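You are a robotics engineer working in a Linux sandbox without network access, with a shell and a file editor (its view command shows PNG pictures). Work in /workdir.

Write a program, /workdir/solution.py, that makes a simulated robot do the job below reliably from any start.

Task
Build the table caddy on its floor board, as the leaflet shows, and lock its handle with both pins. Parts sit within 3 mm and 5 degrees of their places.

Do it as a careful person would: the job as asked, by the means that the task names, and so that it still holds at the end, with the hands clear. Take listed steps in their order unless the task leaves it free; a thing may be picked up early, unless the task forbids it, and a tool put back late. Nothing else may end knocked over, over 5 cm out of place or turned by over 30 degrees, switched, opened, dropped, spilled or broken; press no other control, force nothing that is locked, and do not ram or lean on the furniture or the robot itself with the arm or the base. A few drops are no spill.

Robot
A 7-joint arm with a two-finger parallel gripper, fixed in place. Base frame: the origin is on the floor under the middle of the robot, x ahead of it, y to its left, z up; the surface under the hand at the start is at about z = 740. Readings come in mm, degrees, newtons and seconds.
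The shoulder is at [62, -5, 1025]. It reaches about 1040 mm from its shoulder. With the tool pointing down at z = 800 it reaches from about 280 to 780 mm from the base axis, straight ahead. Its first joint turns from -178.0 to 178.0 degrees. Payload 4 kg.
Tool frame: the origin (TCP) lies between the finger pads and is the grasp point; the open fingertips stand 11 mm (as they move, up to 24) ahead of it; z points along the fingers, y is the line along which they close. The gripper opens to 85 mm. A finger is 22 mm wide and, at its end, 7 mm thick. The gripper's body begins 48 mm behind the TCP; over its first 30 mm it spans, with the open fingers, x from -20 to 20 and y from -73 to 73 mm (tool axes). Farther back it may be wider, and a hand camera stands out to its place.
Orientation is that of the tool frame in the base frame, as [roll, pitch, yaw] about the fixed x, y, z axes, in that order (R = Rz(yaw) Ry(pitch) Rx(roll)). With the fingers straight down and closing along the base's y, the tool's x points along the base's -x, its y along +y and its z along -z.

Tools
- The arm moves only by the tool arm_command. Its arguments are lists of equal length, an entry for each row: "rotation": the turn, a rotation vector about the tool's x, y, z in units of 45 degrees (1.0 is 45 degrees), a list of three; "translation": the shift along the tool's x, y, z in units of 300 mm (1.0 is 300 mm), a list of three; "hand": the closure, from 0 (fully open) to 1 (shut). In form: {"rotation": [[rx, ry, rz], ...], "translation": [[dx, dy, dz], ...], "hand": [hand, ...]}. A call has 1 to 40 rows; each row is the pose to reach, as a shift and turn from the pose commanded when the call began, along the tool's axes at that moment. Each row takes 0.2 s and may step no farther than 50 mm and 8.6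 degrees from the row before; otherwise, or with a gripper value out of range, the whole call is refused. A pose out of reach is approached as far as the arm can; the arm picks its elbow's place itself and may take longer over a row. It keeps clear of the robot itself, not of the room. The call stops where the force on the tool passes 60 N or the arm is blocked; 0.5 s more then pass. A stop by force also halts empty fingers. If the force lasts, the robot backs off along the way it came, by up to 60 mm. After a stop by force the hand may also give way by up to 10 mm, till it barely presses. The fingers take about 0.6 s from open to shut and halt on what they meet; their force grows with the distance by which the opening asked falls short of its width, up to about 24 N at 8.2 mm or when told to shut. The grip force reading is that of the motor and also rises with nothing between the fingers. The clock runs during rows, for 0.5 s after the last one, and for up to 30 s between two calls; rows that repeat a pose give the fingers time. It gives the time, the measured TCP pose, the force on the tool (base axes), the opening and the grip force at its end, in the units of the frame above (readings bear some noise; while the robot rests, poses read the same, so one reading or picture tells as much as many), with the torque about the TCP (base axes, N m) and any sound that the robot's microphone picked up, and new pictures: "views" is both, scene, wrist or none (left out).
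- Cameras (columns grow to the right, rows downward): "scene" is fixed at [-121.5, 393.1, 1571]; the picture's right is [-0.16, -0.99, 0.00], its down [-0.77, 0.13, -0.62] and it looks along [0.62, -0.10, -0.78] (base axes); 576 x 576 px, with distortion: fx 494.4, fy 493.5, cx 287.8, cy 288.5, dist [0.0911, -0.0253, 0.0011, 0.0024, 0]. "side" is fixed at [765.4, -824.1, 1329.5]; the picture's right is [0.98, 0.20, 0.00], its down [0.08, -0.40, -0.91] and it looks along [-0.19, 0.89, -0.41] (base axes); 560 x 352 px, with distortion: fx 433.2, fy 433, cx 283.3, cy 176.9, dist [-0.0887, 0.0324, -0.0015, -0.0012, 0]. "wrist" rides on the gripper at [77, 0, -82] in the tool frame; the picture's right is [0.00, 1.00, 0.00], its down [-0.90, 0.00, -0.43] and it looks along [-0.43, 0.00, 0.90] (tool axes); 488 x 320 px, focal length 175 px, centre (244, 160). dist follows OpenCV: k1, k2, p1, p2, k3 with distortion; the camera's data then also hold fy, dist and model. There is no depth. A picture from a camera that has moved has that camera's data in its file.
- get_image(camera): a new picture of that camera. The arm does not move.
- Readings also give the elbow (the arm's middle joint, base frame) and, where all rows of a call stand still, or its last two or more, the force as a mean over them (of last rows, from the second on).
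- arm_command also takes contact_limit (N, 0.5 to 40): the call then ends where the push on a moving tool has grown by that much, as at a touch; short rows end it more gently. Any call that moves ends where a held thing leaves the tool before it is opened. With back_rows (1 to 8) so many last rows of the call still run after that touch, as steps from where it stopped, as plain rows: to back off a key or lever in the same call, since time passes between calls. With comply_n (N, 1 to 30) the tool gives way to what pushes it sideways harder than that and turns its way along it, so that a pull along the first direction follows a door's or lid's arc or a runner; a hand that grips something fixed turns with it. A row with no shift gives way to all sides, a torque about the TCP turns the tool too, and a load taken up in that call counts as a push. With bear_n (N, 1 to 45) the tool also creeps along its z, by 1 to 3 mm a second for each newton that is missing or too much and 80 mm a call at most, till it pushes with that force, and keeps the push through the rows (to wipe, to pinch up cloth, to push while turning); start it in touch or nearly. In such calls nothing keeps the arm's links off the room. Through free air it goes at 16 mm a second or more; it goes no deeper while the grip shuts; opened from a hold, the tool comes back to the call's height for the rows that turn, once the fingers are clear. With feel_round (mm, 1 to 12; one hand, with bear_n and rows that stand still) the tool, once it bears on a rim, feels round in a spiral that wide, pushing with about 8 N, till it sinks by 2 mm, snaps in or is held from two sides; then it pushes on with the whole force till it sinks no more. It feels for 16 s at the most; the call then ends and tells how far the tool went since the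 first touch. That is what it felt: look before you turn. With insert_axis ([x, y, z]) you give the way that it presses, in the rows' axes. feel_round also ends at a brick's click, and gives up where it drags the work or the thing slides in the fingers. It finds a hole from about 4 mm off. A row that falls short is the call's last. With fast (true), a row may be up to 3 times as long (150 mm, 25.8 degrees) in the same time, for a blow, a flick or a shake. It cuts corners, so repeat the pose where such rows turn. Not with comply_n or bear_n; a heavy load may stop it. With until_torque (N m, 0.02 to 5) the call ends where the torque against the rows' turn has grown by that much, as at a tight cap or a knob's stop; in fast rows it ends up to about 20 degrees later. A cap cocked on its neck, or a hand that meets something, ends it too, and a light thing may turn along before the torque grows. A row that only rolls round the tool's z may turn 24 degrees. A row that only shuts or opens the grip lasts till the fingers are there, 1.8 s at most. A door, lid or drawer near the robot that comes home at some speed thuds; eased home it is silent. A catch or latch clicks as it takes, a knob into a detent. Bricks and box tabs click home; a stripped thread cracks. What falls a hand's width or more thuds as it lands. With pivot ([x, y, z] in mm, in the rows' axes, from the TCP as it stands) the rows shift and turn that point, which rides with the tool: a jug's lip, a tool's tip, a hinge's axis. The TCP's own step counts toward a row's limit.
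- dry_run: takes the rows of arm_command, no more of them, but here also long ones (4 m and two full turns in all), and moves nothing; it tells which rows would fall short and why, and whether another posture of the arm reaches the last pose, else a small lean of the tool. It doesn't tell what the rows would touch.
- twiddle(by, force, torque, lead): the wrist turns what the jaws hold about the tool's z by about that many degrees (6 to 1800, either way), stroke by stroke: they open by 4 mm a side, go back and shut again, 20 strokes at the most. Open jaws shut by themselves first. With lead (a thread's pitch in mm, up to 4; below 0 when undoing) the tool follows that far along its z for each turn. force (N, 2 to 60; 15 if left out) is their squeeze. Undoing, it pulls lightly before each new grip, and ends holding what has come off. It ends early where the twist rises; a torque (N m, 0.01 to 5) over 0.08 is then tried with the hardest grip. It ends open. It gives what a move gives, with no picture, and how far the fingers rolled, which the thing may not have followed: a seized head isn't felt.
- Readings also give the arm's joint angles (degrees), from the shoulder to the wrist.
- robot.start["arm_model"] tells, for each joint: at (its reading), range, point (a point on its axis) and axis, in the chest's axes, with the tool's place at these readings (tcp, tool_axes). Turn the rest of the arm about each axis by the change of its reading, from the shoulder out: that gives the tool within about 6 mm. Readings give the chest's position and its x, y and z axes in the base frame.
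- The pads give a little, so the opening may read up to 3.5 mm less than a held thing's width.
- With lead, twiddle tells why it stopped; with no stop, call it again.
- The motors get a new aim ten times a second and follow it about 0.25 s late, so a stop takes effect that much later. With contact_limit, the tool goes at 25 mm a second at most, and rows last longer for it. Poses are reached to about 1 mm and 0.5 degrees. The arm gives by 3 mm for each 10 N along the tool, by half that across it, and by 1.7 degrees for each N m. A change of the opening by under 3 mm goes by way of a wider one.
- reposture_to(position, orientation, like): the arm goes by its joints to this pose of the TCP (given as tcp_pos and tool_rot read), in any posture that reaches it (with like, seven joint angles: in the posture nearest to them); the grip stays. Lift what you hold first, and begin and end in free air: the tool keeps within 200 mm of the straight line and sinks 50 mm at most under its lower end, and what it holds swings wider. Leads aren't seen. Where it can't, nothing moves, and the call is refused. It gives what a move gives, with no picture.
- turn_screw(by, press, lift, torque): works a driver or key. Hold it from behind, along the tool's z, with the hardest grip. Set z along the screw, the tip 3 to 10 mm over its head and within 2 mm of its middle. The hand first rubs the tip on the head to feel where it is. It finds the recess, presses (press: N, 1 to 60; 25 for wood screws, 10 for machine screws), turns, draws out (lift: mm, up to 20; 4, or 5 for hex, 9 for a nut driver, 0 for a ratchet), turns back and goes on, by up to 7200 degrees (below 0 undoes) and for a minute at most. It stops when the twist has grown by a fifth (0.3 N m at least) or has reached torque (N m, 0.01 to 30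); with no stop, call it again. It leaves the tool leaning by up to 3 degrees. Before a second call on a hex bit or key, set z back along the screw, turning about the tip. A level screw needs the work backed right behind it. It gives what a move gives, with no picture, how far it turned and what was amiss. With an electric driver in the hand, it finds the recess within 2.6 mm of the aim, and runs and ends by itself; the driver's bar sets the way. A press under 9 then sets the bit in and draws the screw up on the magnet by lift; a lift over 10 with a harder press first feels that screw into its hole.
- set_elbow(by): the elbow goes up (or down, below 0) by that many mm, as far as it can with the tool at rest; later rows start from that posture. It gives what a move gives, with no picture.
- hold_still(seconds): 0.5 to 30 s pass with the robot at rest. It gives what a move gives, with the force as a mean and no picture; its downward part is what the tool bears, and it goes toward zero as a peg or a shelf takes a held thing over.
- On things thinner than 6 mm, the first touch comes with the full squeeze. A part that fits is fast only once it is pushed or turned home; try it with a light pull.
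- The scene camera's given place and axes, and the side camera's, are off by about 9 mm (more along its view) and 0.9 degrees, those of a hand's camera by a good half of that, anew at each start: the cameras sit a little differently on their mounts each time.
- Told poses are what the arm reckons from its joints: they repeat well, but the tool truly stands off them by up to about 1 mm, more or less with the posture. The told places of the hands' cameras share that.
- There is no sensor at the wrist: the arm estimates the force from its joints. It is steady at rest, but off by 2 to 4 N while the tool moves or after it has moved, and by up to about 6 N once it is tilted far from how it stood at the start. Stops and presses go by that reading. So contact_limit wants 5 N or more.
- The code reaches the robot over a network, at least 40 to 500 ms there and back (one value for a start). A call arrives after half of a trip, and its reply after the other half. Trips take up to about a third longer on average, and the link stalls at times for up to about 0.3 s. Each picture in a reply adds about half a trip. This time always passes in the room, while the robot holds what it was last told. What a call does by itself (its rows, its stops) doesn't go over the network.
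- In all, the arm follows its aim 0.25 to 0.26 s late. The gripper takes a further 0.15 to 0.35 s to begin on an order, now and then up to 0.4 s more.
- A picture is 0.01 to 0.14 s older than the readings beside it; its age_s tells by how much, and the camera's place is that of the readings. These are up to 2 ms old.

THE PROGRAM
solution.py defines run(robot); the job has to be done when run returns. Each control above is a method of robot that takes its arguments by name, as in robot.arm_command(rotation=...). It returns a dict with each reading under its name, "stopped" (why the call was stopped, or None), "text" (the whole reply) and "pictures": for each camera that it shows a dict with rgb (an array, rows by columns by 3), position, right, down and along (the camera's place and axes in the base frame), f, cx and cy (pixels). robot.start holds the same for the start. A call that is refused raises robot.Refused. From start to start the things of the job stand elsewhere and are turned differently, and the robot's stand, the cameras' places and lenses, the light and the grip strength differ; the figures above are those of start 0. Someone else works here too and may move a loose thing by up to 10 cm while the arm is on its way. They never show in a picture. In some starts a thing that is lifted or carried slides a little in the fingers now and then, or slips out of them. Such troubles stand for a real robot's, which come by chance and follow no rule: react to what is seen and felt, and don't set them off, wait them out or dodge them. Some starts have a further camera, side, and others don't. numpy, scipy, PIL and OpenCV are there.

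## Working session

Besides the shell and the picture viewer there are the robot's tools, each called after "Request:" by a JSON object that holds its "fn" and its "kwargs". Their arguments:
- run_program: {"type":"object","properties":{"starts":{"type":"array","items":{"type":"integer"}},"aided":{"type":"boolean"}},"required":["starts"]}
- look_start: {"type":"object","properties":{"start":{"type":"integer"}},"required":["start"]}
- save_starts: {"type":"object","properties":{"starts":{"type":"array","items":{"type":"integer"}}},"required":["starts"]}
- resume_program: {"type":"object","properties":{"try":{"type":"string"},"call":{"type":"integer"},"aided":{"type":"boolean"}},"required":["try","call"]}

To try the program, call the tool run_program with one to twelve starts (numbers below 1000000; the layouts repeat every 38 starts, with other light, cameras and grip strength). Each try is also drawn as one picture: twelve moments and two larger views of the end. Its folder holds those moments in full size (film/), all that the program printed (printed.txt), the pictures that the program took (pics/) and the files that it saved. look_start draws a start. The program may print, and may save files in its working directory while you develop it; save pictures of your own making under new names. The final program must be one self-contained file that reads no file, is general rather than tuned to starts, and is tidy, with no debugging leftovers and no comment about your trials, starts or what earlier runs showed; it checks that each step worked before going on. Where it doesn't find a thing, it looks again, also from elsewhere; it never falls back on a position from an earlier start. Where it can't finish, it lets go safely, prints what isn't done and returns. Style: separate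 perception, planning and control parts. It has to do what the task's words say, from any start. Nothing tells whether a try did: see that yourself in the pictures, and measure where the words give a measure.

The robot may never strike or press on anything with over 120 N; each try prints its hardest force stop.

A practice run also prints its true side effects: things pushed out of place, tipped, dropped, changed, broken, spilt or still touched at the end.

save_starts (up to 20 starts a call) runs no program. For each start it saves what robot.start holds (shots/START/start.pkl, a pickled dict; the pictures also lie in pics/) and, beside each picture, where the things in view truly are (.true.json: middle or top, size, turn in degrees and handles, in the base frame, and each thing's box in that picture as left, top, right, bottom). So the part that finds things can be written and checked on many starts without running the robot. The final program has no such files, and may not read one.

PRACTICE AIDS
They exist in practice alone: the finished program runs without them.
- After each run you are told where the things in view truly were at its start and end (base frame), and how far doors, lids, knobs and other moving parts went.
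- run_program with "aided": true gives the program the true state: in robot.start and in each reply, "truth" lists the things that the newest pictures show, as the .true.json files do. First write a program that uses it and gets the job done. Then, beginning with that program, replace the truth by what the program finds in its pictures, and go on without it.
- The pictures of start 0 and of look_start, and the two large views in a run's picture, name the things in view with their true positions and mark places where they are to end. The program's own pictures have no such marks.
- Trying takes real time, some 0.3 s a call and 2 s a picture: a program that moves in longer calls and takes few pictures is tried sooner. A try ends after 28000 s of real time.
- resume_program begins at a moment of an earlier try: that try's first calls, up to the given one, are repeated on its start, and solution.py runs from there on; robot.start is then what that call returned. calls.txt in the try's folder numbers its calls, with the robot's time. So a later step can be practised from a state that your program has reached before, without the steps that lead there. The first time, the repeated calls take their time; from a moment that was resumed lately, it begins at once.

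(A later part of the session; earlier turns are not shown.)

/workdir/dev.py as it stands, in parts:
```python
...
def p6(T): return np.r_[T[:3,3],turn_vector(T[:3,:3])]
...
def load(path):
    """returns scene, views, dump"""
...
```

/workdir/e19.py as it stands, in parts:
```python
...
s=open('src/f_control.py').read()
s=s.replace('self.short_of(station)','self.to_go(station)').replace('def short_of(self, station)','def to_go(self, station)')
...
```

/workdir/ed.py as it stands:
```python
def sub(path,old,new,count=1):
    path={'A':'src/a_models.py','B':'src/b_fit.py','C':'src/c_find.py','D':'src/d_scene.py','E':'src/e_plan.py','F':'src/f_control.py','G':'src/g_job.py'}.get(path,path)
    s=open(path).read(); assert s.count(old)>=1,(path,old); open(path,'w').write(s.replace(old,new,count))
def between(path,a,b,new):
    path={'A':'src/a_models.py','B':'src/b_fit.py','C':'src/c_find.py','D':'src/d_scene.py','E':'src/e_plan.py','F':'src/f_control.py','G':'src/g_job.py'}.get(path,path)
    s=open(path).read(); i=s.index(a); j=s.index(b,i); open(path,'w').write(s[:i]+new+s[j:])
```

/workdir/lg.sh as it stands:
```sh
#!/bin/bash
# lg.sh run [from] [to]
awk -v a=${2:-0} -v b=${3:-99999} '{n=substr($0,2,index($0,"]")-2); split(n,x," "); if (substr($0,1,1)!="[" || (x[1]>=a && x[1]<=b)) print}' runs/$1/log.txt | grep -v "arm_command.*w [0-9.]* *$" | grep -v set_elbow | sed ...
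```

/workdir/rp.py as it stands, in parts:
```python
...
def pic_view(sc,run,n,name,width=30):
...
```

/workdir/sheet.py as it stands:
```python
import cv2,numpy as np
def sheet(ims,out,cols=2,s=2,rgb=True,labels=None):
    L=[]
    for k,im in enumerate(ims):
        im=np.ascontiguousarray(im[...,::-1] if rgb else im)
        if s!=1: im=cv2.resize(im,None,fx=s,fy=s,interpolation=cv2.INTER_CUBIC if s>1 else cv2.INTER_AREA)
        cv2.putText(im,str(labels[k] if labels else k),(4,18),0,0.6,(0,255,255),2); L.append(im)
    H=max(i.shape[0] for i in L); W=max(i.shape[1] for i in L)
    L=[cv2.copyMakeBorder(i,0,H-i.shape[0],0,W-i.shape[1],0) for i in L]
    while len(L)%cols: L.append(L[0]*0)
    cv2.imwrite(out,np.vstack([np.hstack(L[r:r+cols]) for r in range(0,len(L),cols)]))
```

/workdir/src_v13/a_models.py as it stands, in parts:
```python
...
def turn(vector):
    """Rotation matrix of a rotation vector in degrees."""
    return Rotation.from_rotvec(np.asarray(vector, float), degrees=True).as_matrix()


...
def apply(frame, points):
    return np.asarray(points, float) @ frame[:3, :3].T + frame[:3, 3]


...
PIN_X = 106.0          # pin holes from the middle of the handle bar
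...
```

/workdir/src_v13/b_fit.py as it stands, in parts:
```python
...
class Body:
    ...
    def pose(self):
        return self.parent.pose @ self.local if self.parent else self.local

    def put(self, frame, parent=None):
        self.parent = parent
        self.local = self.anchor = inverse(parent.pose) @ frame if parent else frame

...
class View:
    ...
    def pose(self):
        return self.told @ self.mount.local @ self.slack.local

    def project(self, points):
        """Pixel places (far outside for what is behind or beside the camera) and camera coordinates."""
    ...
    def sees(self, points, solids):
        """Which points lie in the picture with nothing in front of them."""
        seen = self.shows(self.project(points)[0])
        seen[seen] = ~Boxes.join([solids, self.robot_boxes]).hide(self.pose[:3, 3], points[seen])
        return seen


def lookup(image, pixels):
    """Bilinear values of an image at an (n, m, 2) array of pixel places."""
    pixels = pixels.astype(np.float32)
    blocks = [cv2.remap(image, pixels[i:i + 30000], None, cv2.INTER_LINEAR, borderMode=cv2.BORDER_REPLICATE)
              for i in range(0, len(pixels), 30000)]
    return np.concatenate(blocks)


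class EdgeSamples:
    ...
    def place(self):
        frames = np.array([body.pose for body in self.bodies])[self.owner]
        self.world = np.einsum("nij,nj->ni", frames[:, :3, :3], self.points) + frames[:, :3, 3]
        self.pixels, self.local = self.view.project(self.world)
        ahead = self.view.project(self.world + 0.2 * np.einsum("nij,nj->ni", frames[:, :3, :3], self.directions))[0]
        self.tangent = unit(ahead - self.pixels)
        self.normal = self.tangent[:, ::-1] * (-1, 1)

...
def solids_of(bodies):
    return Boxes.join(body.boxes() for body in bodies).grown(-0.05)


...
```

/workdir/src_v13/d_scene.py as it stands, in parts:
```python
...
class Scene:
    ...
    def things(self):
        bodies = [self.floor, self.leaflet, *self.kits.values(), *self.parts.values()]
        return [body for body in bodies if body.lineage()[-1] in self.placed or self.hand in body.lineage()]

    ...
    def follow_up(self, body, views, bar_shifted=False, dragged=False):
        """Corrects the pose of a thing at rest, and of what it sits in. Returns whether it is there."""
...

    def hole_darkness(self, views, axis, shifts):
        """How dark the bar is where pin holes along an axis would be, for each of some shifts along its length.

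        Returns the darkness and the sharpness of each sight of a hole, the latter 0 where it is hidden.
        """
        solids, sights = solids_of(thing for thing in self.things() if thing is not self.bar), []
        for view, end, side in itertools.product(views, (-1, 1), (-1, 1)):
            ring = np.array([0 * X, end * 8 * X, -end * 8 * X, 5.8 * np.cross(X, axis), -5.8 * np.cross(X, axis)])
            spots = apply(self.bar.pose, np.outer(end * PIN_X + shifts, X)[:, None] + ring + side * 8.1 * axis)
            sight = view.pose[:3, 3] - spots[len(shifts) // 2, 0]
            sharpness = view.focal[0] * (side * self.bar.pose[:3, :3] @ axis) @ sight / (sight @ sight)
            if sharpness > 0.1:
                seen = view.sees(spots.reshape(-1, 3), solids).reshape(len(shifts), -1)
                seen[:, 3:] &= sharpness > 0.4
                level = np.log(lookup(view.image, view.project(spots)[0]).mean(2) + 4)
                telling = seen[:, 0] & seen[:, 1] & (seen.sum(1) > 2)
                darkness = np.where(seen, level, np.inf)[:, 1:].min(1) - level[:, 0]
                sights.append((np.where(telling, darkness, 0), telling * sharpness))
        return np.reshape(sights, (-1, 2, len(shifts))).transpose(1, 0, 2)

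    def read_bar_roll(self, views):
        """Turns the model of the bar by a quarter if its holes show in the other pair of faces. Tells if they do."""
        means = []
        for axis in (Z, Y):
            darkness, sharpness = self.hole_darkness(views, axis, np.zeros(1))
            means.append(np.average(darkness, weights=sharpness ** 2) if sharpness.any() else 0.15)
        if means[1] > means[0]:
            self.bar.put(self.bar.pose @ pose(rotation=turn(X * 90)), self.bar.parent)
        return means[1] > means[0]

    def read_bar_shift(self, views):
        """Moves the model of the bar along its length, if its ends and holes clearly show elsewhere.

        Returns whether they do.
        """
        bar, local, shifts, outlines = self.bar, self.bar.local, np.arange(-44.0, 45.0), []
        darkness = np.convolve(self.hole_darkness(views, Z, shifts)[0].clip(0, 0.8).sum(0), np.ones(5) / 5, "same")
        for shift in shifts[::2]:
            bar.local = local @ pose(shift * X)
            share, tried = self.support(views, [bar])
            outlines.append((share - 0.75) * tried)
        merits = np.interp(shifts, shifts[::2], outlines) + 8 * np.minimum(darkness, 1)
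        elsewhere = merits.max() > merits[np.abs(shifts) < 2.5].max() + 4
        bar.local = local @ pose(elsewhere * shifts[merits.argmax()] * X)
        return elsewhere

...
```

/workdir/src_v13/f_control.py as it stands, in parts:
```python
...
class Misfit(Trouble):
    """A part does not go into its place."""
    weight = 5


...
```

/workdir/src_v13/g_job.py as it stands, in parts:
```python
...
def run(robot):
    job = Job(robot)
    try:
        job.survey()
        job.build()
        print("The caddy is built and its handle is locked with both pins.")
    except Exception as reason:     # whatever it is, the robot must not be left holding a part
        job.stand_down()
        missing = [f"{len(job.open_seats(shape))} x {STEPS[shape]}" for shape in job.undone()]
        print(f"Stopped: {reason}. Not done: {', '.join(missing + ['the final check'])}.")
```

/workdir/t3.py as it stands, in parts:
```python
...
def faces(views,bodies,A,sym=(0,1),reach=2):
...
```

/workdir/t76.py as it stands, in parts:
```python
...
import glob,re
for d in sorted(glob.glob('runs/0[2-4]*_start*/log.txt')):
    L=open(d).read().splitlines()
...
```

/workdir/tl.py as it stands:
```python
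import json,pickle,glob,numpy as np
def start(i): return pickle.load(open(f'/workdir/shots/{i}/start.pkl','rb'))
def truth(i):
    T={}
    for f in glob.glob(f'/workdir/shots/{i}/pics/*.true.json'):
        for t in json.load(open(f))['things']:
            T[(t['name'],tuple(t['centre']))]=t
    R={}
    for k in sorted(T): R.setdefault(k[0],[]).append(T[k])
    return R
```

```bash
cd /workdir && ./lg.sh 046_start710 185 440 | cut -c1-170
```

```text
[185 357] hold divider True 0.0 slid [-0.36 -0.05 -0.6 -0.04 0.1 -0. ] wr0.96/50 sc1.00/42 
[185 357] follow_up floor board True moved [-0.4 -0.16 0.05 -0. -0.01 0.02] wr0.97/74 sc0.95/76 
[189 363] hold divider True 0.0 slid [-0.72 0.15 -0.86 0.01 0.52 0. ] wr0.98/56 sc0.88/40 
[189 363] follow_up floor board True moved [0.18 0.1 0.05 -0.03 0.02 -0.02] wr0.92/92 sc0.95/74 
[197 381] arm_command 5 [432.7 277.3 823.6] F [0.1 -0.3 4.6] w 8.0  4 touch
[197 381] HOME 5.0
[200 382] hold divider True 9.9 slid [-0.49 -0.01 3.29 0.01 0.2 0.01] wr1.00/49 sc0.92/27 
[202 386] arm_command 4 [432.4 276.9 823.4] F [1. -0.1 2.2] w 8.0  4 touch
[202 386] pushed: short 0.6 off [-0.26 0.03 0.6 -0.15 -0. -0.25] [36.6 36.6 0.2 100.3 0. 43.4 -6.7]
[207 391] follow_up divider True moved [-0.48 0.02 0.23 0.08 -0.05 -0.11] wr0.99/78 sc0.91/33 
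[207 391] TAKE handle bar w16 tip[19. -5. 0.] tilt15
[212 402] follow_up handle bar True moved [-0. 0.43 0.27 0.64 -0.01 -0.07] wr1.00/138 sc0.94/71 
[212 402] TROUBLE the handle bar is not where it was
[212 402] SEEK handle bar [747.06 -3.71 747.83]
[222 413] follow_up handle bar True moved [-0.82 -0.04 0.45 0.27 -0.01 0. ] wr0.96/80 sc0.93/70 wr0.91/73 
[222 413] EXAMINE [747.72 -3.21 747.39]
[234 430] find handle bar True [747.61 -3.35 747.63 0.66 -1.43 -140.39] 0.91 
[234 430] TAKE handle bar w16 tip[-59. 0. -5.] tilt15
[239 444] follow_up handle bar True moved [0.03 -0. 0.43 -0.26 0.07 0.01] wr0.96/98 sc0.92/72 
[246 457] taken w 16.0 [-2.9 63.1 -3.8 50.9 -7.1 54. 44.7]
[247 462] ENTER [92. 0. 145. 0. 0. 180.] w16 tip[-59. 0. -5.] tilt15
[250 463] hold handle bar True 0.0 slid [0.3 0.6 0.38 0.04 -0.14 -0.22] wr0.84/53 sc0.96/46 
[250 463] follow_up floor board True moved [-0.03 1.04 -0.41 0.07 -0.08 -0.07] wr0.00/0 sc0.97/76 
[254 468] hold handle bar True 0.0 slid [0.05 0.52 0.7 0.05 0.12 -0.2 ] wr0.84/55 sc0.97/43 
[254 468] follow_up floor board True moved [0.44 -0.36 0.07 0.02 -0.02 -0.02] wr1.00/1 sc0.95/76 
[262 482] follow_up floor board True moved [-0.56 -0.2 0. 0. -0.05 0.13] wr0.00/0 sc0.97/76 
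[262 482] DRAG 0.6 lean [np.float64(0.1), np.float64(-1.1)] bar [209.68 -0.15 144.45]
[267 489] follow_up floor board True moved [-0.43 -0.12 0. -0.03 -0.12 0.06] wr0.00/0 sc0.97/76 
[267 489] DRAG 0.4 lean [np.float64(-2.1), np.float64(-2.1)] bar [186.17 0.72 148.47]
[271 494] follow_up floor board True moved [0.69 -0.06 -0. 0.02 0.01 -0.1 ] wr0.00/0 sc0.99/76 
[271 494] DRAG 0.7 lean [np.float64(-1.9), np.float64(-2.0)] bar [161.46 0.46 147.73]
[275 499] follow_up floor board True moved [0.18 -0.16 -0. 0.05 0.05 -0.09] wr0.00/0 sc0.99/76 
[275 499] DRAG 0.2 lean [np.float64(-1.9), np.float64(-2.0)] bar [136.69 -0.07 147.36]
[279 504] follow_up floor board True moved [-0.32 -0.5 0. -0.01 0.05 -0.03] wr1.00/1 sc0.97/76 
[279 504] DRAG 0.6 lean [np.float64(-1.8), np.float64(-2.0)] bar [113.41 0.1 146.41]
[283 510] follow_up floor board True moved [-0.54 0.56 -0. 0.03 0.04 0.04] wr0.87/20 sc0.99/76 
[283 510] DRAG 0.8 lean [np.float64(-1.8), np.float64(-2.0)] bar [92.09 -0.34 145.71]
[289 518] follow_up handle bar True moved [-4.39 -0.26 -0.01 -0.17 0.12 -0.55] barx 95.6 wr0.96/93 sc0.89/66 
[289 518] TAKE handle bar w16 tip[56. 0. -10.] tilt0
[295 532] follow_up handle bar True moved [0.74 -0.09 -0.33 -0.18 -0.21 0.03] barx 95.2 wr0.96/82 sc0.92/64 
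[301 544] taken w 16.0 [26.1 28.3 -8.6 95.2 5.3 56.5 83.3]
[304 545] hold handle bar True 0.0 slid [-0.2 -0.57 -0.37 0.08 0.35 0.02] wr0.88/50 sc0.84/47 
[309 551] follow_up floor board True moved [0.16 0.1 0. 0. -0.02 0.09] wr0.78/9 sc0.95/76 
[309 551] DRAG 0.2 lean [np.float64(-0.0), np.float64(-0.2)] bar [72.08 0.41 144.74]
[313 556] follow_up floor board True moved [-0.08 -0.19 -0. 0.01 -0.06 -0.04] wr0.83/23 sc0.99/76 
[313 556] DRAG 0.2 lean [np.float64(0.2), np.float64(-0.8)] bar [45.07 0.29 143.9 ]
[314 559] ENTER [0. 0. 145. 0. 0. 180.] w16 tip[56. 0. -10.] tilt0
[317 560] hold handle bar True 0.0 slid [-0.06 -0.87 -0.65 -0.11 0.36 -0.06] wr0.89/58 sc0.89/40 
[317 560] follow_up floor board True moved [0.02 0.03 -0. -0.01 0.07 -0.05] wr0.83/6 sc0.99/76 
[321 565] hold handle bar True 0.0 slid [-0.28 -0.63 -0.62 -0.07 0.34 -0.09] wr0.89/57 sc0.83/39 
[321 565] follow_up floor board True moved [-0.17 -0.11 -0. -0. -0.12 0.01] wr1.00/22 sc0.99/76 
[329 579] follow_up floor board True moved [0.25 -0.22 -0. 0.01 0.02 -0.01] wr0.94/32 sc1.00/76 
[329 579] DRAG 0.3 lean [np.float64(-2.1), np.float64(-2.2)] bar [18.42 0.47 145.79]
[334 586] follow_up floor board True moved [0.57 0.4 -0. 0.01 0.06 0.01] wr1.00/28 sc0.99/68 
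[334 586] DRAG 0.7 lean [np.float64(-2.8), np.float64(-2.8)] bar [0.59 0.11 145.92]
[344 611] follow_up handle bar True moved [1.04 -0.04 -0.28 -0.49 0.02 -0.11] barx -0.5 wr0.95/90 sc0.94/52 
[349 616] follow_up handle bar True moved [0.33 0.23 0.28 0.28 -0.03 0.02] barx -0.6 sc0.97/68 wr0.99/102 si0.94/17 
[349 616] TAKE pin 1 w16 tip[0. -9. 5.] tilt0
[355 630] follow_up pin 1 True moved [0.03 0.02 0.56 -1.01 0.05 0.16] barx -0.6 wr0.96/25 sc1.00/14 
[362 644] taken w 16.0 [80.1 31. 23.5 107.7 -15.7 45.1 -98.7]
[362 644] PUT handle bar [-106. 0. 8. -0. -0. -90.] w16 tip[0. -9. 5.] tilt0
[366 651] hold pin 1 True 0.0 slid [0.18 0.3 0.08 -0.13 -0.22 -0.01] wr1.00/22 sc1.00/11 
[366 651] follow_up handle bar True moved [-0.75 -0.46 0.21 0.09 -0.03 -0.02] barx -0.4 wr0.90/35 sc0.96/70 
[370 656] hold pin 1 True 0.0 slid [0.18 0.3 0.08 -0.13 -0.22 -0.01] wr0.85/22 sc0.90/10 
[370 656] follow_up handle bar True moved [0.15 0.05 -0.37 -0.07 -0.05 0.03] barx -0.3 wr0.93/39 sc0.96/69 
[375 665] arm_command 4 [491.6 175.6 960.9] F [-0.6 -0.3 3.4] w 16.0  4 touch
[375 665] pushed: short 23.7 off [0.47 -2.1 23.74 5.18 0.02 0.13] [42.1 28.5 35.9 90.1 -22.6 69.4 -60.6]
[381 672] hold pin 1 True 0.0 slid [-0.3 0.48 0.17 -0.07 -0.05 -0.02] wr1.00/22 sc1.00/11 
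[381 672] follow_up handle bar True moved [0.31 0.2 0.09 0.03 0.04 0.1 ] barx -0.6 wr0.92/35 sc0.94/69 
[385 678] hold pin 1 True 0.0 slid [-0.3 0.48 0.17 -0.07 -0.05 -0.02] wr0.84/22 sc0.88/10 
[385 678] follow_up handle bar True moved [-0.09 -0.08 0.17 -0.09 0.01 0.01] barx -0.7 wr0.97/39 sc0.94/68 
[390 686] arm_command 4 [490.8 175.8 961.1] F [1.3 0. 2.5] w 16.0  4 touch
[390 686] pushed: short 23.5 off [-0.11 -1.47 23.47 4.87 -0.38 0.01] [41.9 27.9 35. 90.7 -21.9 68.4 -61.2]
[396 694] hold pin 1 True 0.0 slid [-0.44 0.46 0.06 0.02 -0.08 -0.01] wr1.00/22 sc1.00/11 
[396 694] follow_up handle bar True moved [-0.2 0.34 -0.16 -0.04 -0.01 -0.02] barx -0.3 wr0.93/33 sc0.96/69 
[400 700] hold pin 1 True 0.0 slid [-0.44 0.46 0.06 0.02 -0.08 -0.01] wr0.88/22 sc0.90/10 
[400 700] follow_up handle bar True moved [0.25 -0.31 0.07 0.07 0.01 0.04] barx -0.4 wr0.97/39 sc0.96/67 
[405 708] arm_command 4 [491.2 176.3 960.9] F [0.7 -1.2 2.4] w 16.0  4 touch
[405 708] pushed: short 23.5 off [0.25 -1.03 23.53 5.09 0.09 -0.09] [41. 28.2 33.9 89.9 -21.5 69.2 -61.8]
[411 715] hold pin 1 True 0.0 slid [-0.23 0.62 0.08 -0.06 -0.12 -0.02] wr1.00/21 sc1.00/11 
[411 715] follow_up handle bar True moved [-0.17 0.36 0.28 -0.08 0.03 -0.02] barx -0.5 wr0.94/35 sc0.94/69 
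[415 720] hold pin 1 True 0.0 slid [-0.23 0.62 0.08 -0.06 -0.12 -0.02] wr0.91/21 sc0.80/10 
[415 720] follow_up handle bar True moved [0.09 -0.05 -0.34 0.06 -0.01 -0. ] barx -0.4 wr0.97/37 sc0.94/68 
[420 729] arm_command 4 [492. 173.7 961.1] F [0.7 0.6 2.4] w 16.0  4 touch
[420 729] pushed: short 23.7 off [0.03 -4.01 23.65 4.75 -0.3 0.03] [40.5 27.7 33.1 90.5 -20.8 68.2 -62. ]
[426 736] hold pin 1 True 0.0 slid [-0.25 0.78 0.18 -0.05 -0.2 0. ] wr1.00/21 sc1.00/11 
[426 736] follow_up handle bar True moved [-0.27 0.07 -0.04 -0.04 -0. 0.04] barx -0.4 wr0.94/35 sc0.94/69 
[430 742] hold pin 1 True 0.0 slid [-0.25 0.78 0.18 -0.05 -0.2 0. ] wr0.90/21 sc1.00/10 
[430 742] follow_up handle bar True moved [0.12 -0.23 0.01 -0.01 0.01 0.01] barx -0.4 wr0.92/39 sc0.94/67 
[435 750] arm_command 4 [493.6 176.1 961.1] F [0.8 -0.2 2.2] w 16.0  4 touch
[435 750] pushed: short 23.6 off [2.14 -2.47 23.58 4.94 -0.06 -0.04] [39.9 27.9 32. 89.8 -20.4 68.5 -62.7]
 File "solution.py", line 2748, in run
 job.build()
 ~~~~~~~~~^^
 File "solution.py", line 2718, in build
 raise GiveUp(str(trouble or "the parts do not stay in their places"))
<run_path>.GiveUp: the pin 1 does not go in
```

View /workdir/runs/046_start710/o370_up.jpg

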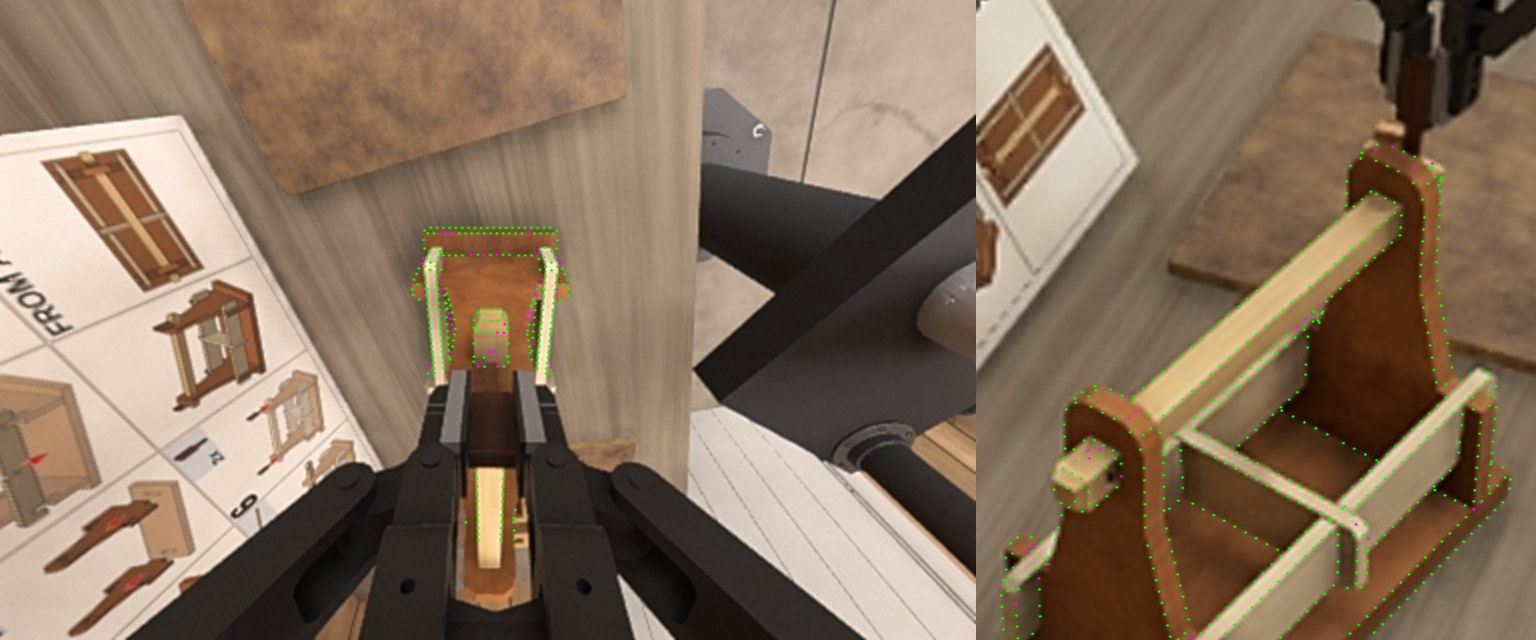

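```bash
cd /workdir && ls runs/046_start710 | grep -E '^[od](0[0-9][0-9]|2[0-5][0-9])' | tr '\n' ' '; head -12 runs/046_start710/log.txt | cut -c1-200; ls runs/046_start710/pics | head -40 | tr '\n' ' '
```

```text
d035_up.pkl d046_hold.pkl d046_up.pkl d050_hold.pkl d050_up.pkl d054_hold.pkl d054_up.pkl d064_up.pkl d069_up.pkl d080_hold.pkl d080_up.pkl d084_hold.pkl d084_up.pkl d094_up.pkl d099_up.pkl d2007_hold.pkl d2007_up.pkl d200_hold.pkl d2011_hold.pkl d2011_up.pkl d2022_hold.pkl d2022_up.pkl d2026_hold.pkl d2026_up.pkl d2037_hold.pkl d2037_up.pkl d2041_hold.pkl d2041_up.pkl d2052_hold.pkl d2052_up.pkl d2056_hold.pkl d2056_up.pkl d2067_hold.pkl d2067_up.pkl d2071_hold.pkl d2071_up.pkl d207_up.pkl d2081_hold.pkl d2081_up.pkl d2085_hold.pkl d2085_up.pkl d2096_hold.pkl d2096_up.pkl d2100_hold.pkl d2100_up.pkl d2111_hold.pkl d2111_up.pkl d2115_hold.pkl d2115_up.pkl d2126_hold.pkl d2126_up.pkl d212_up.pkl d2130_hold.pkl d2130_up.pkl d2141_hold.pkl d2141_up.pkl d2145_hold.pkl d2145_up.pkl d2158_hold.pkl d2158_up.pkl d2162_hold.pkl d2162_up.pkl d2166_hold.pkl d2166_up.pkl d2177_hold.pkl d2177_up.pkl d2181_hold.pkl d2181_up.pkl d2192_hold.pkl d2192_up.pkl d2196_hold.pkl d2196_up.pkl d2207_hold.pkl d2207_up.pkl d2211_hold.pkl d2211_up.pkl d2221_hold.pkl d2221_up.pkl d2225_hold.pkl d2225_up.pkl d222_up.pkl d2236_hold.pkl d2236_up.pkl d2240_hold.pkl d2240_up.pkl d2251_hold.pkl d2251_up.pkl d2255_hold.pkl d2255_up.pkl d2266_hold.pkl d2266_up.pkl d2270_hold.pkl d2270_up.pkl d2281_hold.pkl d2281_up.pkl d2285_hold.pkl d2285_up.pkl d2296_hold.pkl d2296_up.pkl d2300_hold.pkl d2300_up.pkl d2311_hold.pkl d2311_up.pkl d2315_hold.pkl d2315_up.pkl d2326_hold.pkl d2326_up.pkl d2330_hold.pkl d2330_up.pkl d2341_hold.pkl d2341_up.pkl d2345_hold.pkl d2345_up.pkl d234_find.pkl d2356_hold.pkl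 d2356_up.pkl d2360_hold.pkl d2360_up.pkl d2373_hold.pkl d2373_up.pkl d2377_hold.pkl d2377_up.pkl d2381_hold.pkl d2381_up.pkl d2392_hold.pkl d2392_up.pkl d2396_hold.pkl d2396_up.pkl d239_up.pkl d2407_hold.pkl d2407_up.pkl d2411_hold.pkl d2411_up.pkl d2422_hold.pkl d2422_up.pkl d2426_hold.pkl d2426_up.pkl d2437_hold.pkl d2437_up.pkl d2441_hold.pkl d2441_up.pkl d2452_hold.pkl d2452_up.pkl d2456_hold.pkl d2456_up.pkl d2467_hold.pkl d2467_up.pkl d2471_hold.pkl d2471_up.pkl d2482_hold.pkl d2482_up.pkl d2486_hold.pkl d2486_up.pkl d2497_hold.pkl d2497_up.pkl d2501_hold.pkl d2501_up.pkl d250_hold.pkl d250_up.pkl d2512_hold.pkl d2512_up.pkl d2516_hold.pkl d2516_up.pkl d2525_hold.pkl d2525_up.pkl d2529_hold.pkl d2529_up.pkl d2540_hold.pkl d2540_up.pkl d2544_hold.pkl d2544_up.pkl d254_hold.pkl d254_up.pkl d2555_hold.pkl d2555_up.pkl d2559_hold.pkl d2559_up.pkl d2568_hold.pkl d2568_up.pkl d2572_hold.pkl d2572_up.pkl o035_up.jpg o046_hold.jpg o046_up.jpg o050_hold.jpg o050_up.jpg o054_hold.jpg o054_up.jpg o064_up.jpg o069_up.jpg o080_hold.jpg o080_up.jpg o084_hold.jpg o084_up.jpg o094_up.jpg o099_up.jpg o2007_hold.jpg o2007_up.jpg o200_hold.jpg o2011_hold.jpg o2011_up.jpg o2022_hold.jpg o2022_up.jpg o2026_hold.jpg o2026_up.jpg o2037_hold.jpg o2037_up.jpg o2041_hold.jpg o2041_up.jpg o2052_hold.jpg o2052_up.jpg o2056_hold.jpg o2056_up.jpg o2067_hold.jpg o2067_up.jpg o2071_hold.jpg o2071_up.jpg o207_up.jpg o2081_hold.jpg o2081_up.jpg o2085_hold.jpg o2085_up.jpg o2096_hold.jpg o2096_up.jpg o2100_hold.jpg o2100_up.jpg o2111_hold.jpg o2111_up.jpg o2115_hold.jpg o2115_up.jpg o2126_hold.jpg o2126_up.jpg o212_up.jpg o2130_hold.jpg o2130_up.jpg o2141_hold.jpg o2141_up.jpg o2145_hold.jpg o2145_up.jpg o2158_hold.jpg o2158_up.jpg o2162_hold.jpg o2162_up.jpg o2166_hold.jpg o2166_up.jpg o2177_hold.jpg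 o2177_up.jpg o2181_hold.jpg o2181_up.jpg o2192_hold.jpg o2192_up.jpg o2196_hold.jpg o2196_up.jpg o2207_hold.jpg o2207_up.jpg o2211_hold.jpg o2211_up.jpg o2221_hold.jpg o2221_up.jpg o2225_hold.jpg o2225_up.jpg o222_up.jpg o2236_hold.jpg o2236_up.jpg o2240_hold.jpg o2240_up.jpg o2251_hold.jpg o2251_up.jpg o2255_hold.jpg o2255_up.jpg o2266_hold.jpg o2266_up.jpg o2270_hold.jpg o2270_up.jpg o2281_hold.jpg o2281_up.jpg o2285_hold.jpg o2285_up.jpg o2296_hold.jpg o2296_up.jpg o2300_hold.jpg o2300_up.jpg o2311_hold.jpg o2311_up.jpg o2315_hold.jpg o2315_up.jpg o2326_hold.jpg o2326_up.jpg o2330_hold.jpg o2330_up.jpg o2341_hold.jpg o2341_up.jpg o2345_hold.jpg o2345_up.jpg o2356_hold.jpg o2356_up.jpg o2360_hold.jpg o2360_up.jpg o2373_hold.jpg o2373_up.jpg o2377_hold.jpg o2377_up.jpg o2381_hold.jpg o2381_up.jpg o2392_hold.jpg o2392_up.jpg o2396_hold.jpg o2396_up.jpg o239_up.jpg o2407_hold.jpg o2407_up.jpg o2411_hold.jpg o2411_up.jpg o2422_hold.jpg o2422_up.jpg o2426_hold.jpg o2426_up.jpg o2437_hold.jpg o2437_up.jpg o2441_hold.jpg o2441_up.jpg o2452_hold.jpg o2452_up.jpg o2456_hold.jpg o2456_up.jpg o2467_hold.jpg o2467_up.jpg o2471_hold.jpg o2471_up.jpg o2482_hold.jpg o2482_up.jpg o2486_hold.jpg o2486_up.jpg o2497_hold.jpg o2497_up.jpg o2501_hold.jpg o2501_up.jpg o250_hold.jpg o250_up.jpg o2512_hold.jpg o2512_up.jpg o2516_hold.jpg o2516_up.jpg o2525_hold.jpg o2525_up.jpg o2529_hold.jpg o2529_up.jpg o2540_hold.jpg o2540_up.jpg o2544_hold.jpg o2544_up.jpg o254_hold.jpg o254_up.jpg o2555_hold.jpg o2555_up.jpg o2559_hold.jpg o2559_up.jpg o2568_hold.jpg o2568_up.jpg o2572_hold.jpg o2572_up.jpg [  1     2] STRAIGHTEN [-137.1  -40.8  -84.4   91.4  -40.6   92.6 -127.7]
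[ 17    33] find end kit True [244.09 474.25 749.36   0.08   0.1  -50.16] 0.87 
[ 17    33] find leaflet True [591.47 372.07 741.02   0.01  -0.01 -47.53] 0.86 
[ 17    33] find rail kit True [626.59  63.22 748.8   -0.03   0.01 -45.1 ] 0.86 
[ 17    33] find handle bar True [ 746.89   -3.49  747.58   36.92 -102.8  -105.51] 0.96 
[ 28    85]     set_elbow 0 [431.  276.6 899.6] F [1.  0.  0.9] w 85.1  [ 24.9  31.  -17.5  95.2  10.7  55.7 130.6] 
[ 30    86] TAKE end board 2 w12 tip[  0.   0. 118.] tilt0
[ 35   102] follow_up end board 2 True moved [-0.36 -0.19 -0.29 -0.04  0.    0.07]  wr0.95/66 sc0.97/79 
[ 37   107]     arm_command 13 [240.5 548.8 917.7] F [ 0.  -0.3  1.9] w 32.3   
[ 38   109]     arm_command 4 [241.1 548.7 908.7] F [ 1.1 -1.2  1.4] w 32.3   
[ 42   116]   taken w 12.2 [ 75.6  40.8   8.   64.8  -5.3  74.8 -28.2]
[ 42   116] PUT floor board [95.  0.  0.  0.  0. 90.] w12 tip[  0.   0. 118.] tilt0
000_scene.json 000_scene.png 000_side.json 000_side.png 000_wrist.json 000_wrist.png 006_scene.json 006_scene.png 007_wrist.json 007_wrist.png 008_side.json 008_side.png 012_scene.json 012_scene.png 013_wrist.json 013_wrist.png 014_side.json 014_side.png 018_scene.json 018_scene.png 019_wrist.json 019_wrist.png 020_side.json 020_side.png 024_wrist.json 024_wrist.png 028_wrist.json 028_wrist.png 032_wrist.json 032_wrist.png 037_wrist.json 037_wrist.png 043_wrist.json 043_wrist.png 044_scene.json 044_scene.png 057_wrist.json 057_wrist.png 058_scene.json 058_scene.png 
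```

```bash
cd /workdir && export OMP_NUM_THREADS=1 OPENBLAS_NUM_THREADS=1 && cat > t79.py <<'EOF'
from dev import *
ims=[]
for f in ('d212_up','d222_up','d234_find','d239_up'):
    sc,views,dd=load(f'runs/046_start710/{f}.pkl'); bar=sc.bar
    if 'up' in f: sc.follow_up(bar,views)
    else: bar.put(pose((747.61,-3.35,747.63),turn(np.array((0.66,-1.43,-140.39)))))
    print(f,p6(bar.pose),[v.name for v in views])
    for axis in (Z,Y):
        up=abs((bar.pose[:3,:3]@axis)[2])>0.7
        for v in views:
            dk,sh=sc.hole_darkness([v],axis,np.zeros(1))
            if len(dk): print('   ','UP  ' if up else 'SIDE',v.name,dk.ravel(),sh.ravel())
    if f in('d212_up','d239_up'):
        for v in views:
            px=v.project(apply(bar.pose,bar.shape.corners))[0]; lo=np.maximum(px.min(0)-12,0).astype(int); hi=(px.max(0)+12).astype(int)
            im=v.rgb[lo[1]:hi[1],lo[0]:hi[0]]; s=600/max(im.shape[:2]); im=cv2.resize(im,None,fx=s,fy=s,interpolation=cv2.INTER_CUBIC)
            ims.append(cv2.copyMakeBorder(im,0,601-im.shape[0],0,4,0))
cv2.imwrite('v/b710.png',np.hstack(ims)[...,::-1])
EOF
python t79.py
```

```text
d212_up [ 747.06   -3.71  747.83   37.19 -103.42 -105.18] ['wrist', 'scene']
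    SIDE scene [-0.03 -0.5 ] [0.33 0.36]
    UP   wrist [ 0.   -0.03] [0.   0.68]
    UP   scene [ 0.01 -0.03] [0.25 0.27]
d222_up [ 747.72   -3.21  747.39   60.79 -169.22   -1.04] ['wrist', 'scene', 'wrist', 'side']
    UP   wrist [-0.02 -0.01] [0.42 0.41]
    UP   scene [-0.01  0.01] [0.25 0.27]
    UP   wrist [-0.01 -0.01] [0.33 0.42]
    UP   side [-0.02 -0.02] [0.27 0.37]
    SIDE scene [-0.04 -0.66] [0.33 0.36]
    SIDE wrist [-0.29 -0.1 ] [0.11 0.14]
    SIDE side [0.52 0.73] [0.29 0.39]
d234_find [ 747.61   -3.35  747.63    0.66   -1.43 -140.39] ['scene', 'wrist', 'side', 'wrist', 'scene', 'wrist', 'scene', 'wrist', 'scene']
    UP   scene [-0.    0.01] [0.27 0.29]
    UP   wrist [-0.01 -0.01] [0.33 0.42]
    UP   side [-0.01 -0.02] [0.26 0.36]
    UP   wrist [-0.01 -0.01] [0.53 0.57]
    UP   scene [-0.02  0.02] [0.27 0.29]
    UP   wrist [-0.04  0.  ] [0.74 0.  ]
    UP   scene [-0. -0.] [0.27 0.29]
    UP   wrist [-0.01 -0.02] [0.48 0.71]
    UP   scene [-0.02 -0.01] [0.27 0.29]
    SIDE scene [ 0.05 -0.66] [0.32 0.35]
    SIDE wrist [-0.31 -0.07] [0.1  0.13]
    SIDE side [0.52 0.59] [0.29 0.4 ]
    SIDE wrist [-0.13  0.09] [0.19 0.21]
    SIDE scene [ 0.04 -0.62] [0.32 0.35]
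    SIDE scene [ 0.11 -0.56] [0.32 0.35]
    SIDE wrist [-0.04] [0.14]
    SIDE scene [ 0.07 -0.52] [0.32 0.35]
d239_up [ 747.59   -3.36  748.06    0.62   -1.08 -140.39] ['wrist', 'scene']
    UP   wrist [-0.02  0.  ] [1.14 0.  ]
    UP   scene [-0.07  0.03] [0.26 0.28]
    SIDE scene [-0.19 -0.65] [0.33 0.35]
```

View /workdir/v/b710.png

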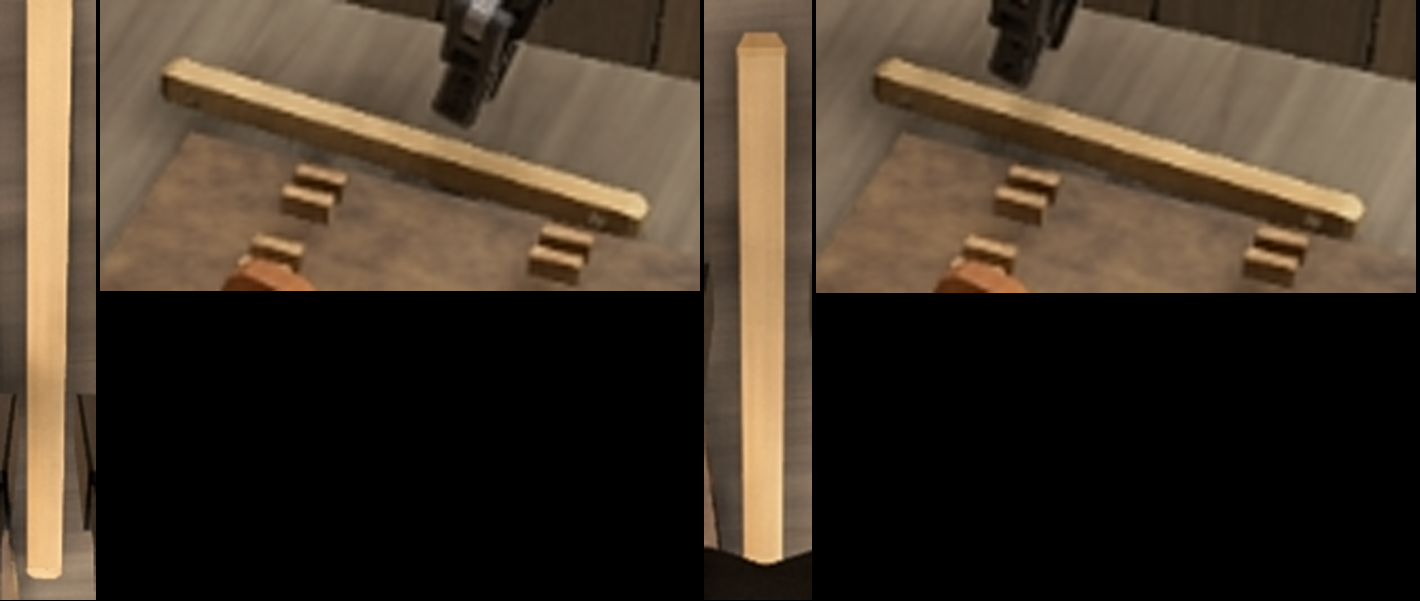

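```bash
cd /workdir && export OMP_NUM_THREADS=1 OPENBLAS_NUM_THREADS=1 && cat > t80.py <<'EOF'
from dev import *
import os,re
def sights(sc,views,axis):
    solids=solids_of(t for t in sc.things() if t is not sc.bar); out=[]
    for view,end,side in itertools.product(views,(-1,1),(-1,1)):
        ring=np.array([0*X,end*8*X,-end*8*X,5.8*np.cross(X,axis),-5.8*np.cross(X,axis)])
        spots=apply(sc.bar.pose,end*PIN_X*X+ring+side*8.1*axis)
        sight=view.pose[:3,3]-spots[0]; sh=view.focal[0]*(side*sc.bar.pose[:3,:3]@axis)@sight/(sight@sight)
        if sh>0.1:
            seen=view.sees(spots,solids); seen[3:]&=sh>0.4
            lv=np.log(lookup(view.image,view.project(spots[None])[0]).mean(2)+4)[0]
            if seen[0] and seen[1] and seen.sum()>2:
                nb=lv[1:][seen[1:]]; out.append((view.name,sh,nb.min()-lv[0],lv[0]-nb.max()))
    return out
part=int(sys.argv[1]); R=[]
for k,lg in enumerate(sorted(glob.glob('runs/0[2-4]*_start*/log.txt'))):
    if k%2!=part: continue
    d=os.path.dirname(lg); L=open(lg).read().splitlines()
    if not os.path.exists(d+'/printed.txt'): continue
    ok='is built' in open(d+'/printed.txt').read()
    if not ok and d not in('runs/046_start710',): continue
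    for i,l in enumerate(L):
        if 'TAKE handle bar' in l:
            nxt=[m for m in L[i+1:i+12] if 'follow_up handle bar True' in m]
            took=any('taken' in m for m in L[i+1:i+8])
            if not nxt or not took: continue
            n=int(nxt[0][1:nxt[0].index(' ',2) if nxt[0][1]!=' ' else 4]); f=f'{d}/d{n:03d}_up.pkl'
            if not os.path.exists(f): break
            try: sc,views,dd=load(f)
            except Exception as e: break
            if sc.bar.parent is not None: break
            sc.follow_up(sc.bar,views)
            hole,blank=(Z,Y) if ok else (Y,Z)
            R.append((d[5:],abs((sc.bar.pose[:3,:3]@hole)[2])>0.7,sights(sc,views,hole),sights(sc,views,blank)))
            break
pickle.dump(R,open(f'v/roll{part}.pkl','wb')); print(len(R))
EOF
(timeout 400 python t80.py 0 & timeout 400 python t80.py 1; wait); python - <<'EOF'
import pickle,numpy as np
R=sum((pickle.load(open(f'/workdir/v/roll{i}.pkl','rb')) for i in (0,1)),[])
print(len(R),sum(r[1] for r in R))
for name,idx in(('HOLE',2),('BLANK',3)):
  for up in (True,False):
    for cam in('wrist','scene'):
        a=np.array([s[1:] for r in R if (r[1]==up)==(idx==2) for s in r[idx] if s[0]==cam]).reshape(-1,3)
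        if len(a): print(name,'top' if up else 'side',cam,len(a),'sharp',np.percentile(a[:,0],[0,50,100]).round(2),'dark',np.percentile(a[:,1],[0,5,25,50,75,95,100]).round(2),'contrast',np.percentile(a[:,1:].max(1),[0,5,25,50,75,95,100]).round(2))
for thr in (0.08,0.12,0.15,0.2):
    sc=lambda S:sum(s[1]**2*(np.clip(max(s[2:]),0,3*thr)-thr) for s in S)/thr
    m=sorted((round(sc(r[2])-sc(r[3]),2),r[0],bool(r[1])) for r in R); print(thr,m[:6])
EOF
```

```text
61
64
125 122
HOLE top wrist 129 sharp [0.29 0.71 1.44] dark [0.62 0.94 1.72 1.97 2.18 2.75 3.15] contrast [0.62 0.94 1.72 1.97 2.18 2.75 3.15]
HOLE top scene 218 sharp [0.17 0.41 0.71] dark [-0.06  0.53  0.92  1.15  1.47  1.89  2.29] contrast [-0.06  0.53  0.92  1.15  1.47  1.89  2.29]
HOLE side scene 4 sharp [0.14 0.26 0.35] dark [-0.65 -0.58 -0.31  0.    0.21  0.24  0.25] contrast [0.18 0.18 0.19 0.22 0.35 0.59 0.65]
BLANK top wrist 5 sharp [0.29 1.14 1.6 ] dark [-0.45 -0.37 -0.03 -0.02 -0.01 -0.    0.  ] contrast [-0.12 -0.1  -0.02  0.    0.    0.01  0.01]
BLANK top scene 5 sharp [0.26 0.44 0.59] dark [-0.07 -0.06 -0.03 -0.    0.01  0.03  0.03] contrast [-0.03 -0.02 -0.01 -0.    0.01  0.03  0.03]
BLANK side scene 207 sharp [0.1  0.27 0.52] dark [-0.41 -0.12 -0.06 -0.02  0.    0.04  0.09] contrast [-0.12 -0.07 -0.02  0.    0.02  0.05  0.09]
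0.08 [(np.float64(0.8), '028_start329', True), (np.float64(0.94), '022_start311', True), (np.float64(1.01), '021_start255', True), (np.float64(1.02), '027_start312', True), (np.float64(1.02), '044_start616', True), (np.float64(1.09), '046_start709', True)]
0.12 [(np.float64(0.81), '028_start329', True), (np.float64(0.94), '022_start311', True), (np.float64(1.01), '021_start255', True), (np.float64(1.02), '027_start312', True), (np.float64(1.04), '044_start616', True), (np.float64(1.09), '046_start709', True)]
0.15 [(np.float64(0.82), '028_start329', True), (np.float64(0.94), '022_start311', True), (np.float64(1.01), '021_start255', True), (np.float64(1.02), '027_start312', True), (np.float64(1.05), '044_start616', True), (np.float64(1.1), '046_start709', True)]
0.2 [(np.float64(0.83), '028_start329', True), (np.float64(0.94), '022_start311', True), (np.float64(1.01), '021_start255', True), (np.float64(1.02), '027_start312', True), (np.float64(1.06), '044_start616', True), (np.float64(1.08), '040_start604', True)]
```

```bash
cd /workdir && export OMP_NUM_THREADS=1 OPENBLAS_NUM_THREADS=1 && cat > e29.py <<'EOF'
from ed import *
between('D','    def hole_darkness(self','        solids, sights =','''    def hole_darkness(self, views, axis, shifts, sign=1):
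        """How dark the bar is where pin holes along an axis would be, for each of some shifts along its length.

        Returns the darkness (the brightness if `sign` is -1) and the sharpness of each sight of a hole, the latter 0
        where it is hidden.
        """
''')
sub('D','level = np.log(lookup(view.image','level = sign * np.log(lookup(view.image')
between('D','    def read_bar_roll(self','    def read_bar_shift','''    def read_bar_roll(self, views):
        """Turns the model of the bar by a quarter if its holes show in the other pair of faces. Tells if they do.

        A hole is a dark spot, or a bright one where light falls into it; a plain face speaks against it.
        """
        merits = []
        for axis in (Z, Y):
            (dark, sharpness), (bright, _) = (self.hole_darkness(views, axis, np.zeros(1), sign) for sign in (1, -1))
            merits.append(np.sum((np.maximum(dark, bright).clip(0, 0.4) - 0.13) * sharpness ** 2))
        if merits[1] > merits[0]:
            self.bar.put(self.bar.pose @ pose(rotation=turn(X * 90)), self.bar.parent)
        return merits[1] > merits[0]

''')
sub('F','''    """A part does not go into its place."""
    weight = 5''','''    """A part does not go into its place."""
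    weight = 10''')
EOF
python e29.py && python - <<'EOF'
from dev import *
R=sum((pickle.load(open(f'/workdir/v/roll{i}.pkl','rb')) for i in (0,1)),[])
print([r[0] for r in R if not r[1]]); print([(r[0],bool(r[1])) for r in R if int(r[0].split('start')[1])%38 in (26,34)])
for f in ('d212_up','d222_up','d234_find','d239_up'):
    sc,views,dd=load(f'runs/046_start710/{f}.pkl'); bar=sc.bar
    if 'up' in f: sc.follow_up(bar,views)
    else: bar.put(pose((747.61,-3.35,747.63),turn(np.array((0.66,-1.43,-140.39)))))
    for vs in [views]+[[v] for v in views]:
        p=bar.pose; sc.read_bar_roll(vs); print('up' if abs(bar.pose[2,2])>0.7 else 'side',end=' '); bar.put(p)
    print(f)
EOF
grep -H "find handle bar" runs/0[2-4]*/log.txt | grep -E "start(330|406|520|710|604|642|680|528|566|300)" | cut -c1-140
```

```text
['046_start710', '026_start406', '033_start520']
[('022_start300', True), ('044_start642', True), ('046_start710', False), ('026_start406', False), ('033_start520', False), ('034_start528', True), ('040_start604', True), ('044_start680', True)]
side side side d212_up
side side side side side d222_up
side side side side side side side side side side d234_find
side side side d239_up
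runs/022_start300/log.txt:[ 17    20] find handle bar True [ 780.53  113.19  748.25    0.01    0.22 -156.09] 0.98 err [0.5 0.2 0.3] tilt 0
runs/022_start300/log.txt:[290   512] find handle bar True [ 779.66  113.15  748.49   -0.04    0.36 -156.02] 0.99 err [-0.3  0.1  0.5] tilt 
runs/022_start300/log.txt:[303   532] find handle bar True [ 779.75  113.39  748.29    0.04   -0.14 -156.04] 0.98 err [-0.3  0.4  0.3] tilt 
runs/026_start406/log.txt:[ 17    21] find handle bar True [ 748.03   -1.91  748.17   37.14 -103.2  -105.39] 0.99 
runs/028_start330/log.txt:[ 16    18] find handle bar True [ 748.06   -0.41  747.39   36.31 -100.61 -106.94] 0.93 err [ 0.1  2.6 -0.6] tilt 
runs/033_start520/log.txt:[ 16    17] find handle bar True [749.43  -1.13 747.14  87.32  31.74  30.61] 0.96 
runs/034_start528/log.txt:[ 16    18] find handle bar True [ 781.53  112.38  748.33    0.37   -2.65 -156.08] 0.90 
runs/040_start604/log.txt:[ 17    20] find handle bar True [ 781.97  115.61  750.14   23.84 -117.96 -110.73] 0.99 
runs/040_start604/log.txt:[267   433] find handle bar True [747.35  49.79 748.84 -37.28 175.36  -4.5 ] 0.90 
runs/040_start604/log.txt:[292   482] find handle bar True [ 743.19   45.93  748.25    0.68   -3.67 -155.92] 0.99 
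runs/040_start604/log.txt:[304   500] find handle bar True [ 742.83   46.28  748.57    0.52   -2.65 -155.89] 0.92 
runs/043_start604/log.txt:[ 17    20] find handle bar True [ 783.5   115.86  749.88   23.44 -117.81 -111.04] 0.97 
runs/044_start642/log.txt:[ 17    18] find handle bar True [ 778.23  109.89  748.     -0.83    1.06 -156.23] 0.97 
runs/044_start680/log.txt:[ 17    23] find handle bar True [ 780.25  113.86  748.04    1.24   -4.28 -155.99] 0.83 
runs/046_start710/log.txt:[ 17    33] find handle bar True [ 746.89   -3.49  747.58   36.92 -102.8  -105.51] 0.96 
runs/046_start710/log.txt:[234   430] find handle bar True [ 747.61   -3.35  747.63    0.66   -1.43 -140.39] 0.91 
```

```bash
cd /workdir && cat rp.py
```

```text
from dev import *
import json
def pic_view(sc,run,n,name,width=30):
    j=json.load(open(f'runs/{run}/pics/{n:03d}_{name}.json')); j['rgb']=cv2.imread(f'runs/{run}/pics/{n:03d}_{name}.png')[...,::-1].copy()
    if name=='wrist':
        R=np.array([j['right'],j['down'],j['along']]).T
        C=np.array([[0,1,0],[-.9,0,-.43],[-.43,0,.9]]).T; C=C/np.linalg.norm(C,axis=0)
        T=Rotation.from_matrix(R@C.T).as_matrix(); sc.hand.local=pose(np.array(j['position'])-T@[77,0,-82],T)
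    boxes=hand_boxes(width).grown(1.5).moved(sc.hand.pose)
    if name=='wrist':
        eye=np.array([j['position']],float); boxes=boxes.subset([boxes.subset(i).distance_to(eye)[0] > 8 for i in range(len(boxes.centre))])
    return sc.view(name,j,boxes)
```

```bash
cd /workdir && export OMP_NUM_THREADS=1 OPENBLAS_NUM_THREADS=1 && cat > t81.py <<'EOF'
from rp import *
import os
part=int(sys.argv[1]); out=[]
for k,lg in enumerate(sorted(glob.glob('runs/0[2-4]*_start*/log.txt'))):
    if k%2!=part: continue
    d=os.path.dirname(lg); run=d[5:]; n=int(run.split('start')[1])
    first=[l for l in open(lg).read().splitlines()[:12] if 'find handle bar True' in l]
    ups=sorted(f for f in glob.glob(d+'/d0[0-9][0-9]_up.pkl'))
    if not first or not ups: continue
    try:
        sc,_,dd=load(ups[0])
        if sc.bar.parent: continue
        v=np.array(first[0].split('True [')[1].split(']')[0].split(),float)
        pics=sorted((int(os.path.basename(f)[:3]),os.path.basename(f)[4:-5]) for f in glob.glob(d+'/pics/0[0-2][0-9]_*.json'))
        pics=[p for p in pics if p[0]>0]; cams=len(sc.mounts); pics=pics[:3*cams]
        views=[]
        for i in range(3):
            for m,name in sorted(pics[i*cams:(i+1)*cams],key=lambda p:p[1]!='wrist'): views.append(pic_view(sc,run,m,name,85))
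    except Exception as e: print(run,'skip',repr(e)[:50]); continue
    res=[]
    for P in (sc.bar.pose,pose(v[:3],turn(v[3:]))):
        sc.bar.put(P); sc.read_bar_roll(views); res.append(abs(sc.bar.pose[2,2])>0.7)
    out.append(run)
    if any(r!=(n%38!=26) for r in res): print('WRONG',run,res,flush=True)
print(len(out))
EOF
(timeout 300 python t81.py 0 & timeout 300 python t81.py 1; wait)
```

```text
74
75
```

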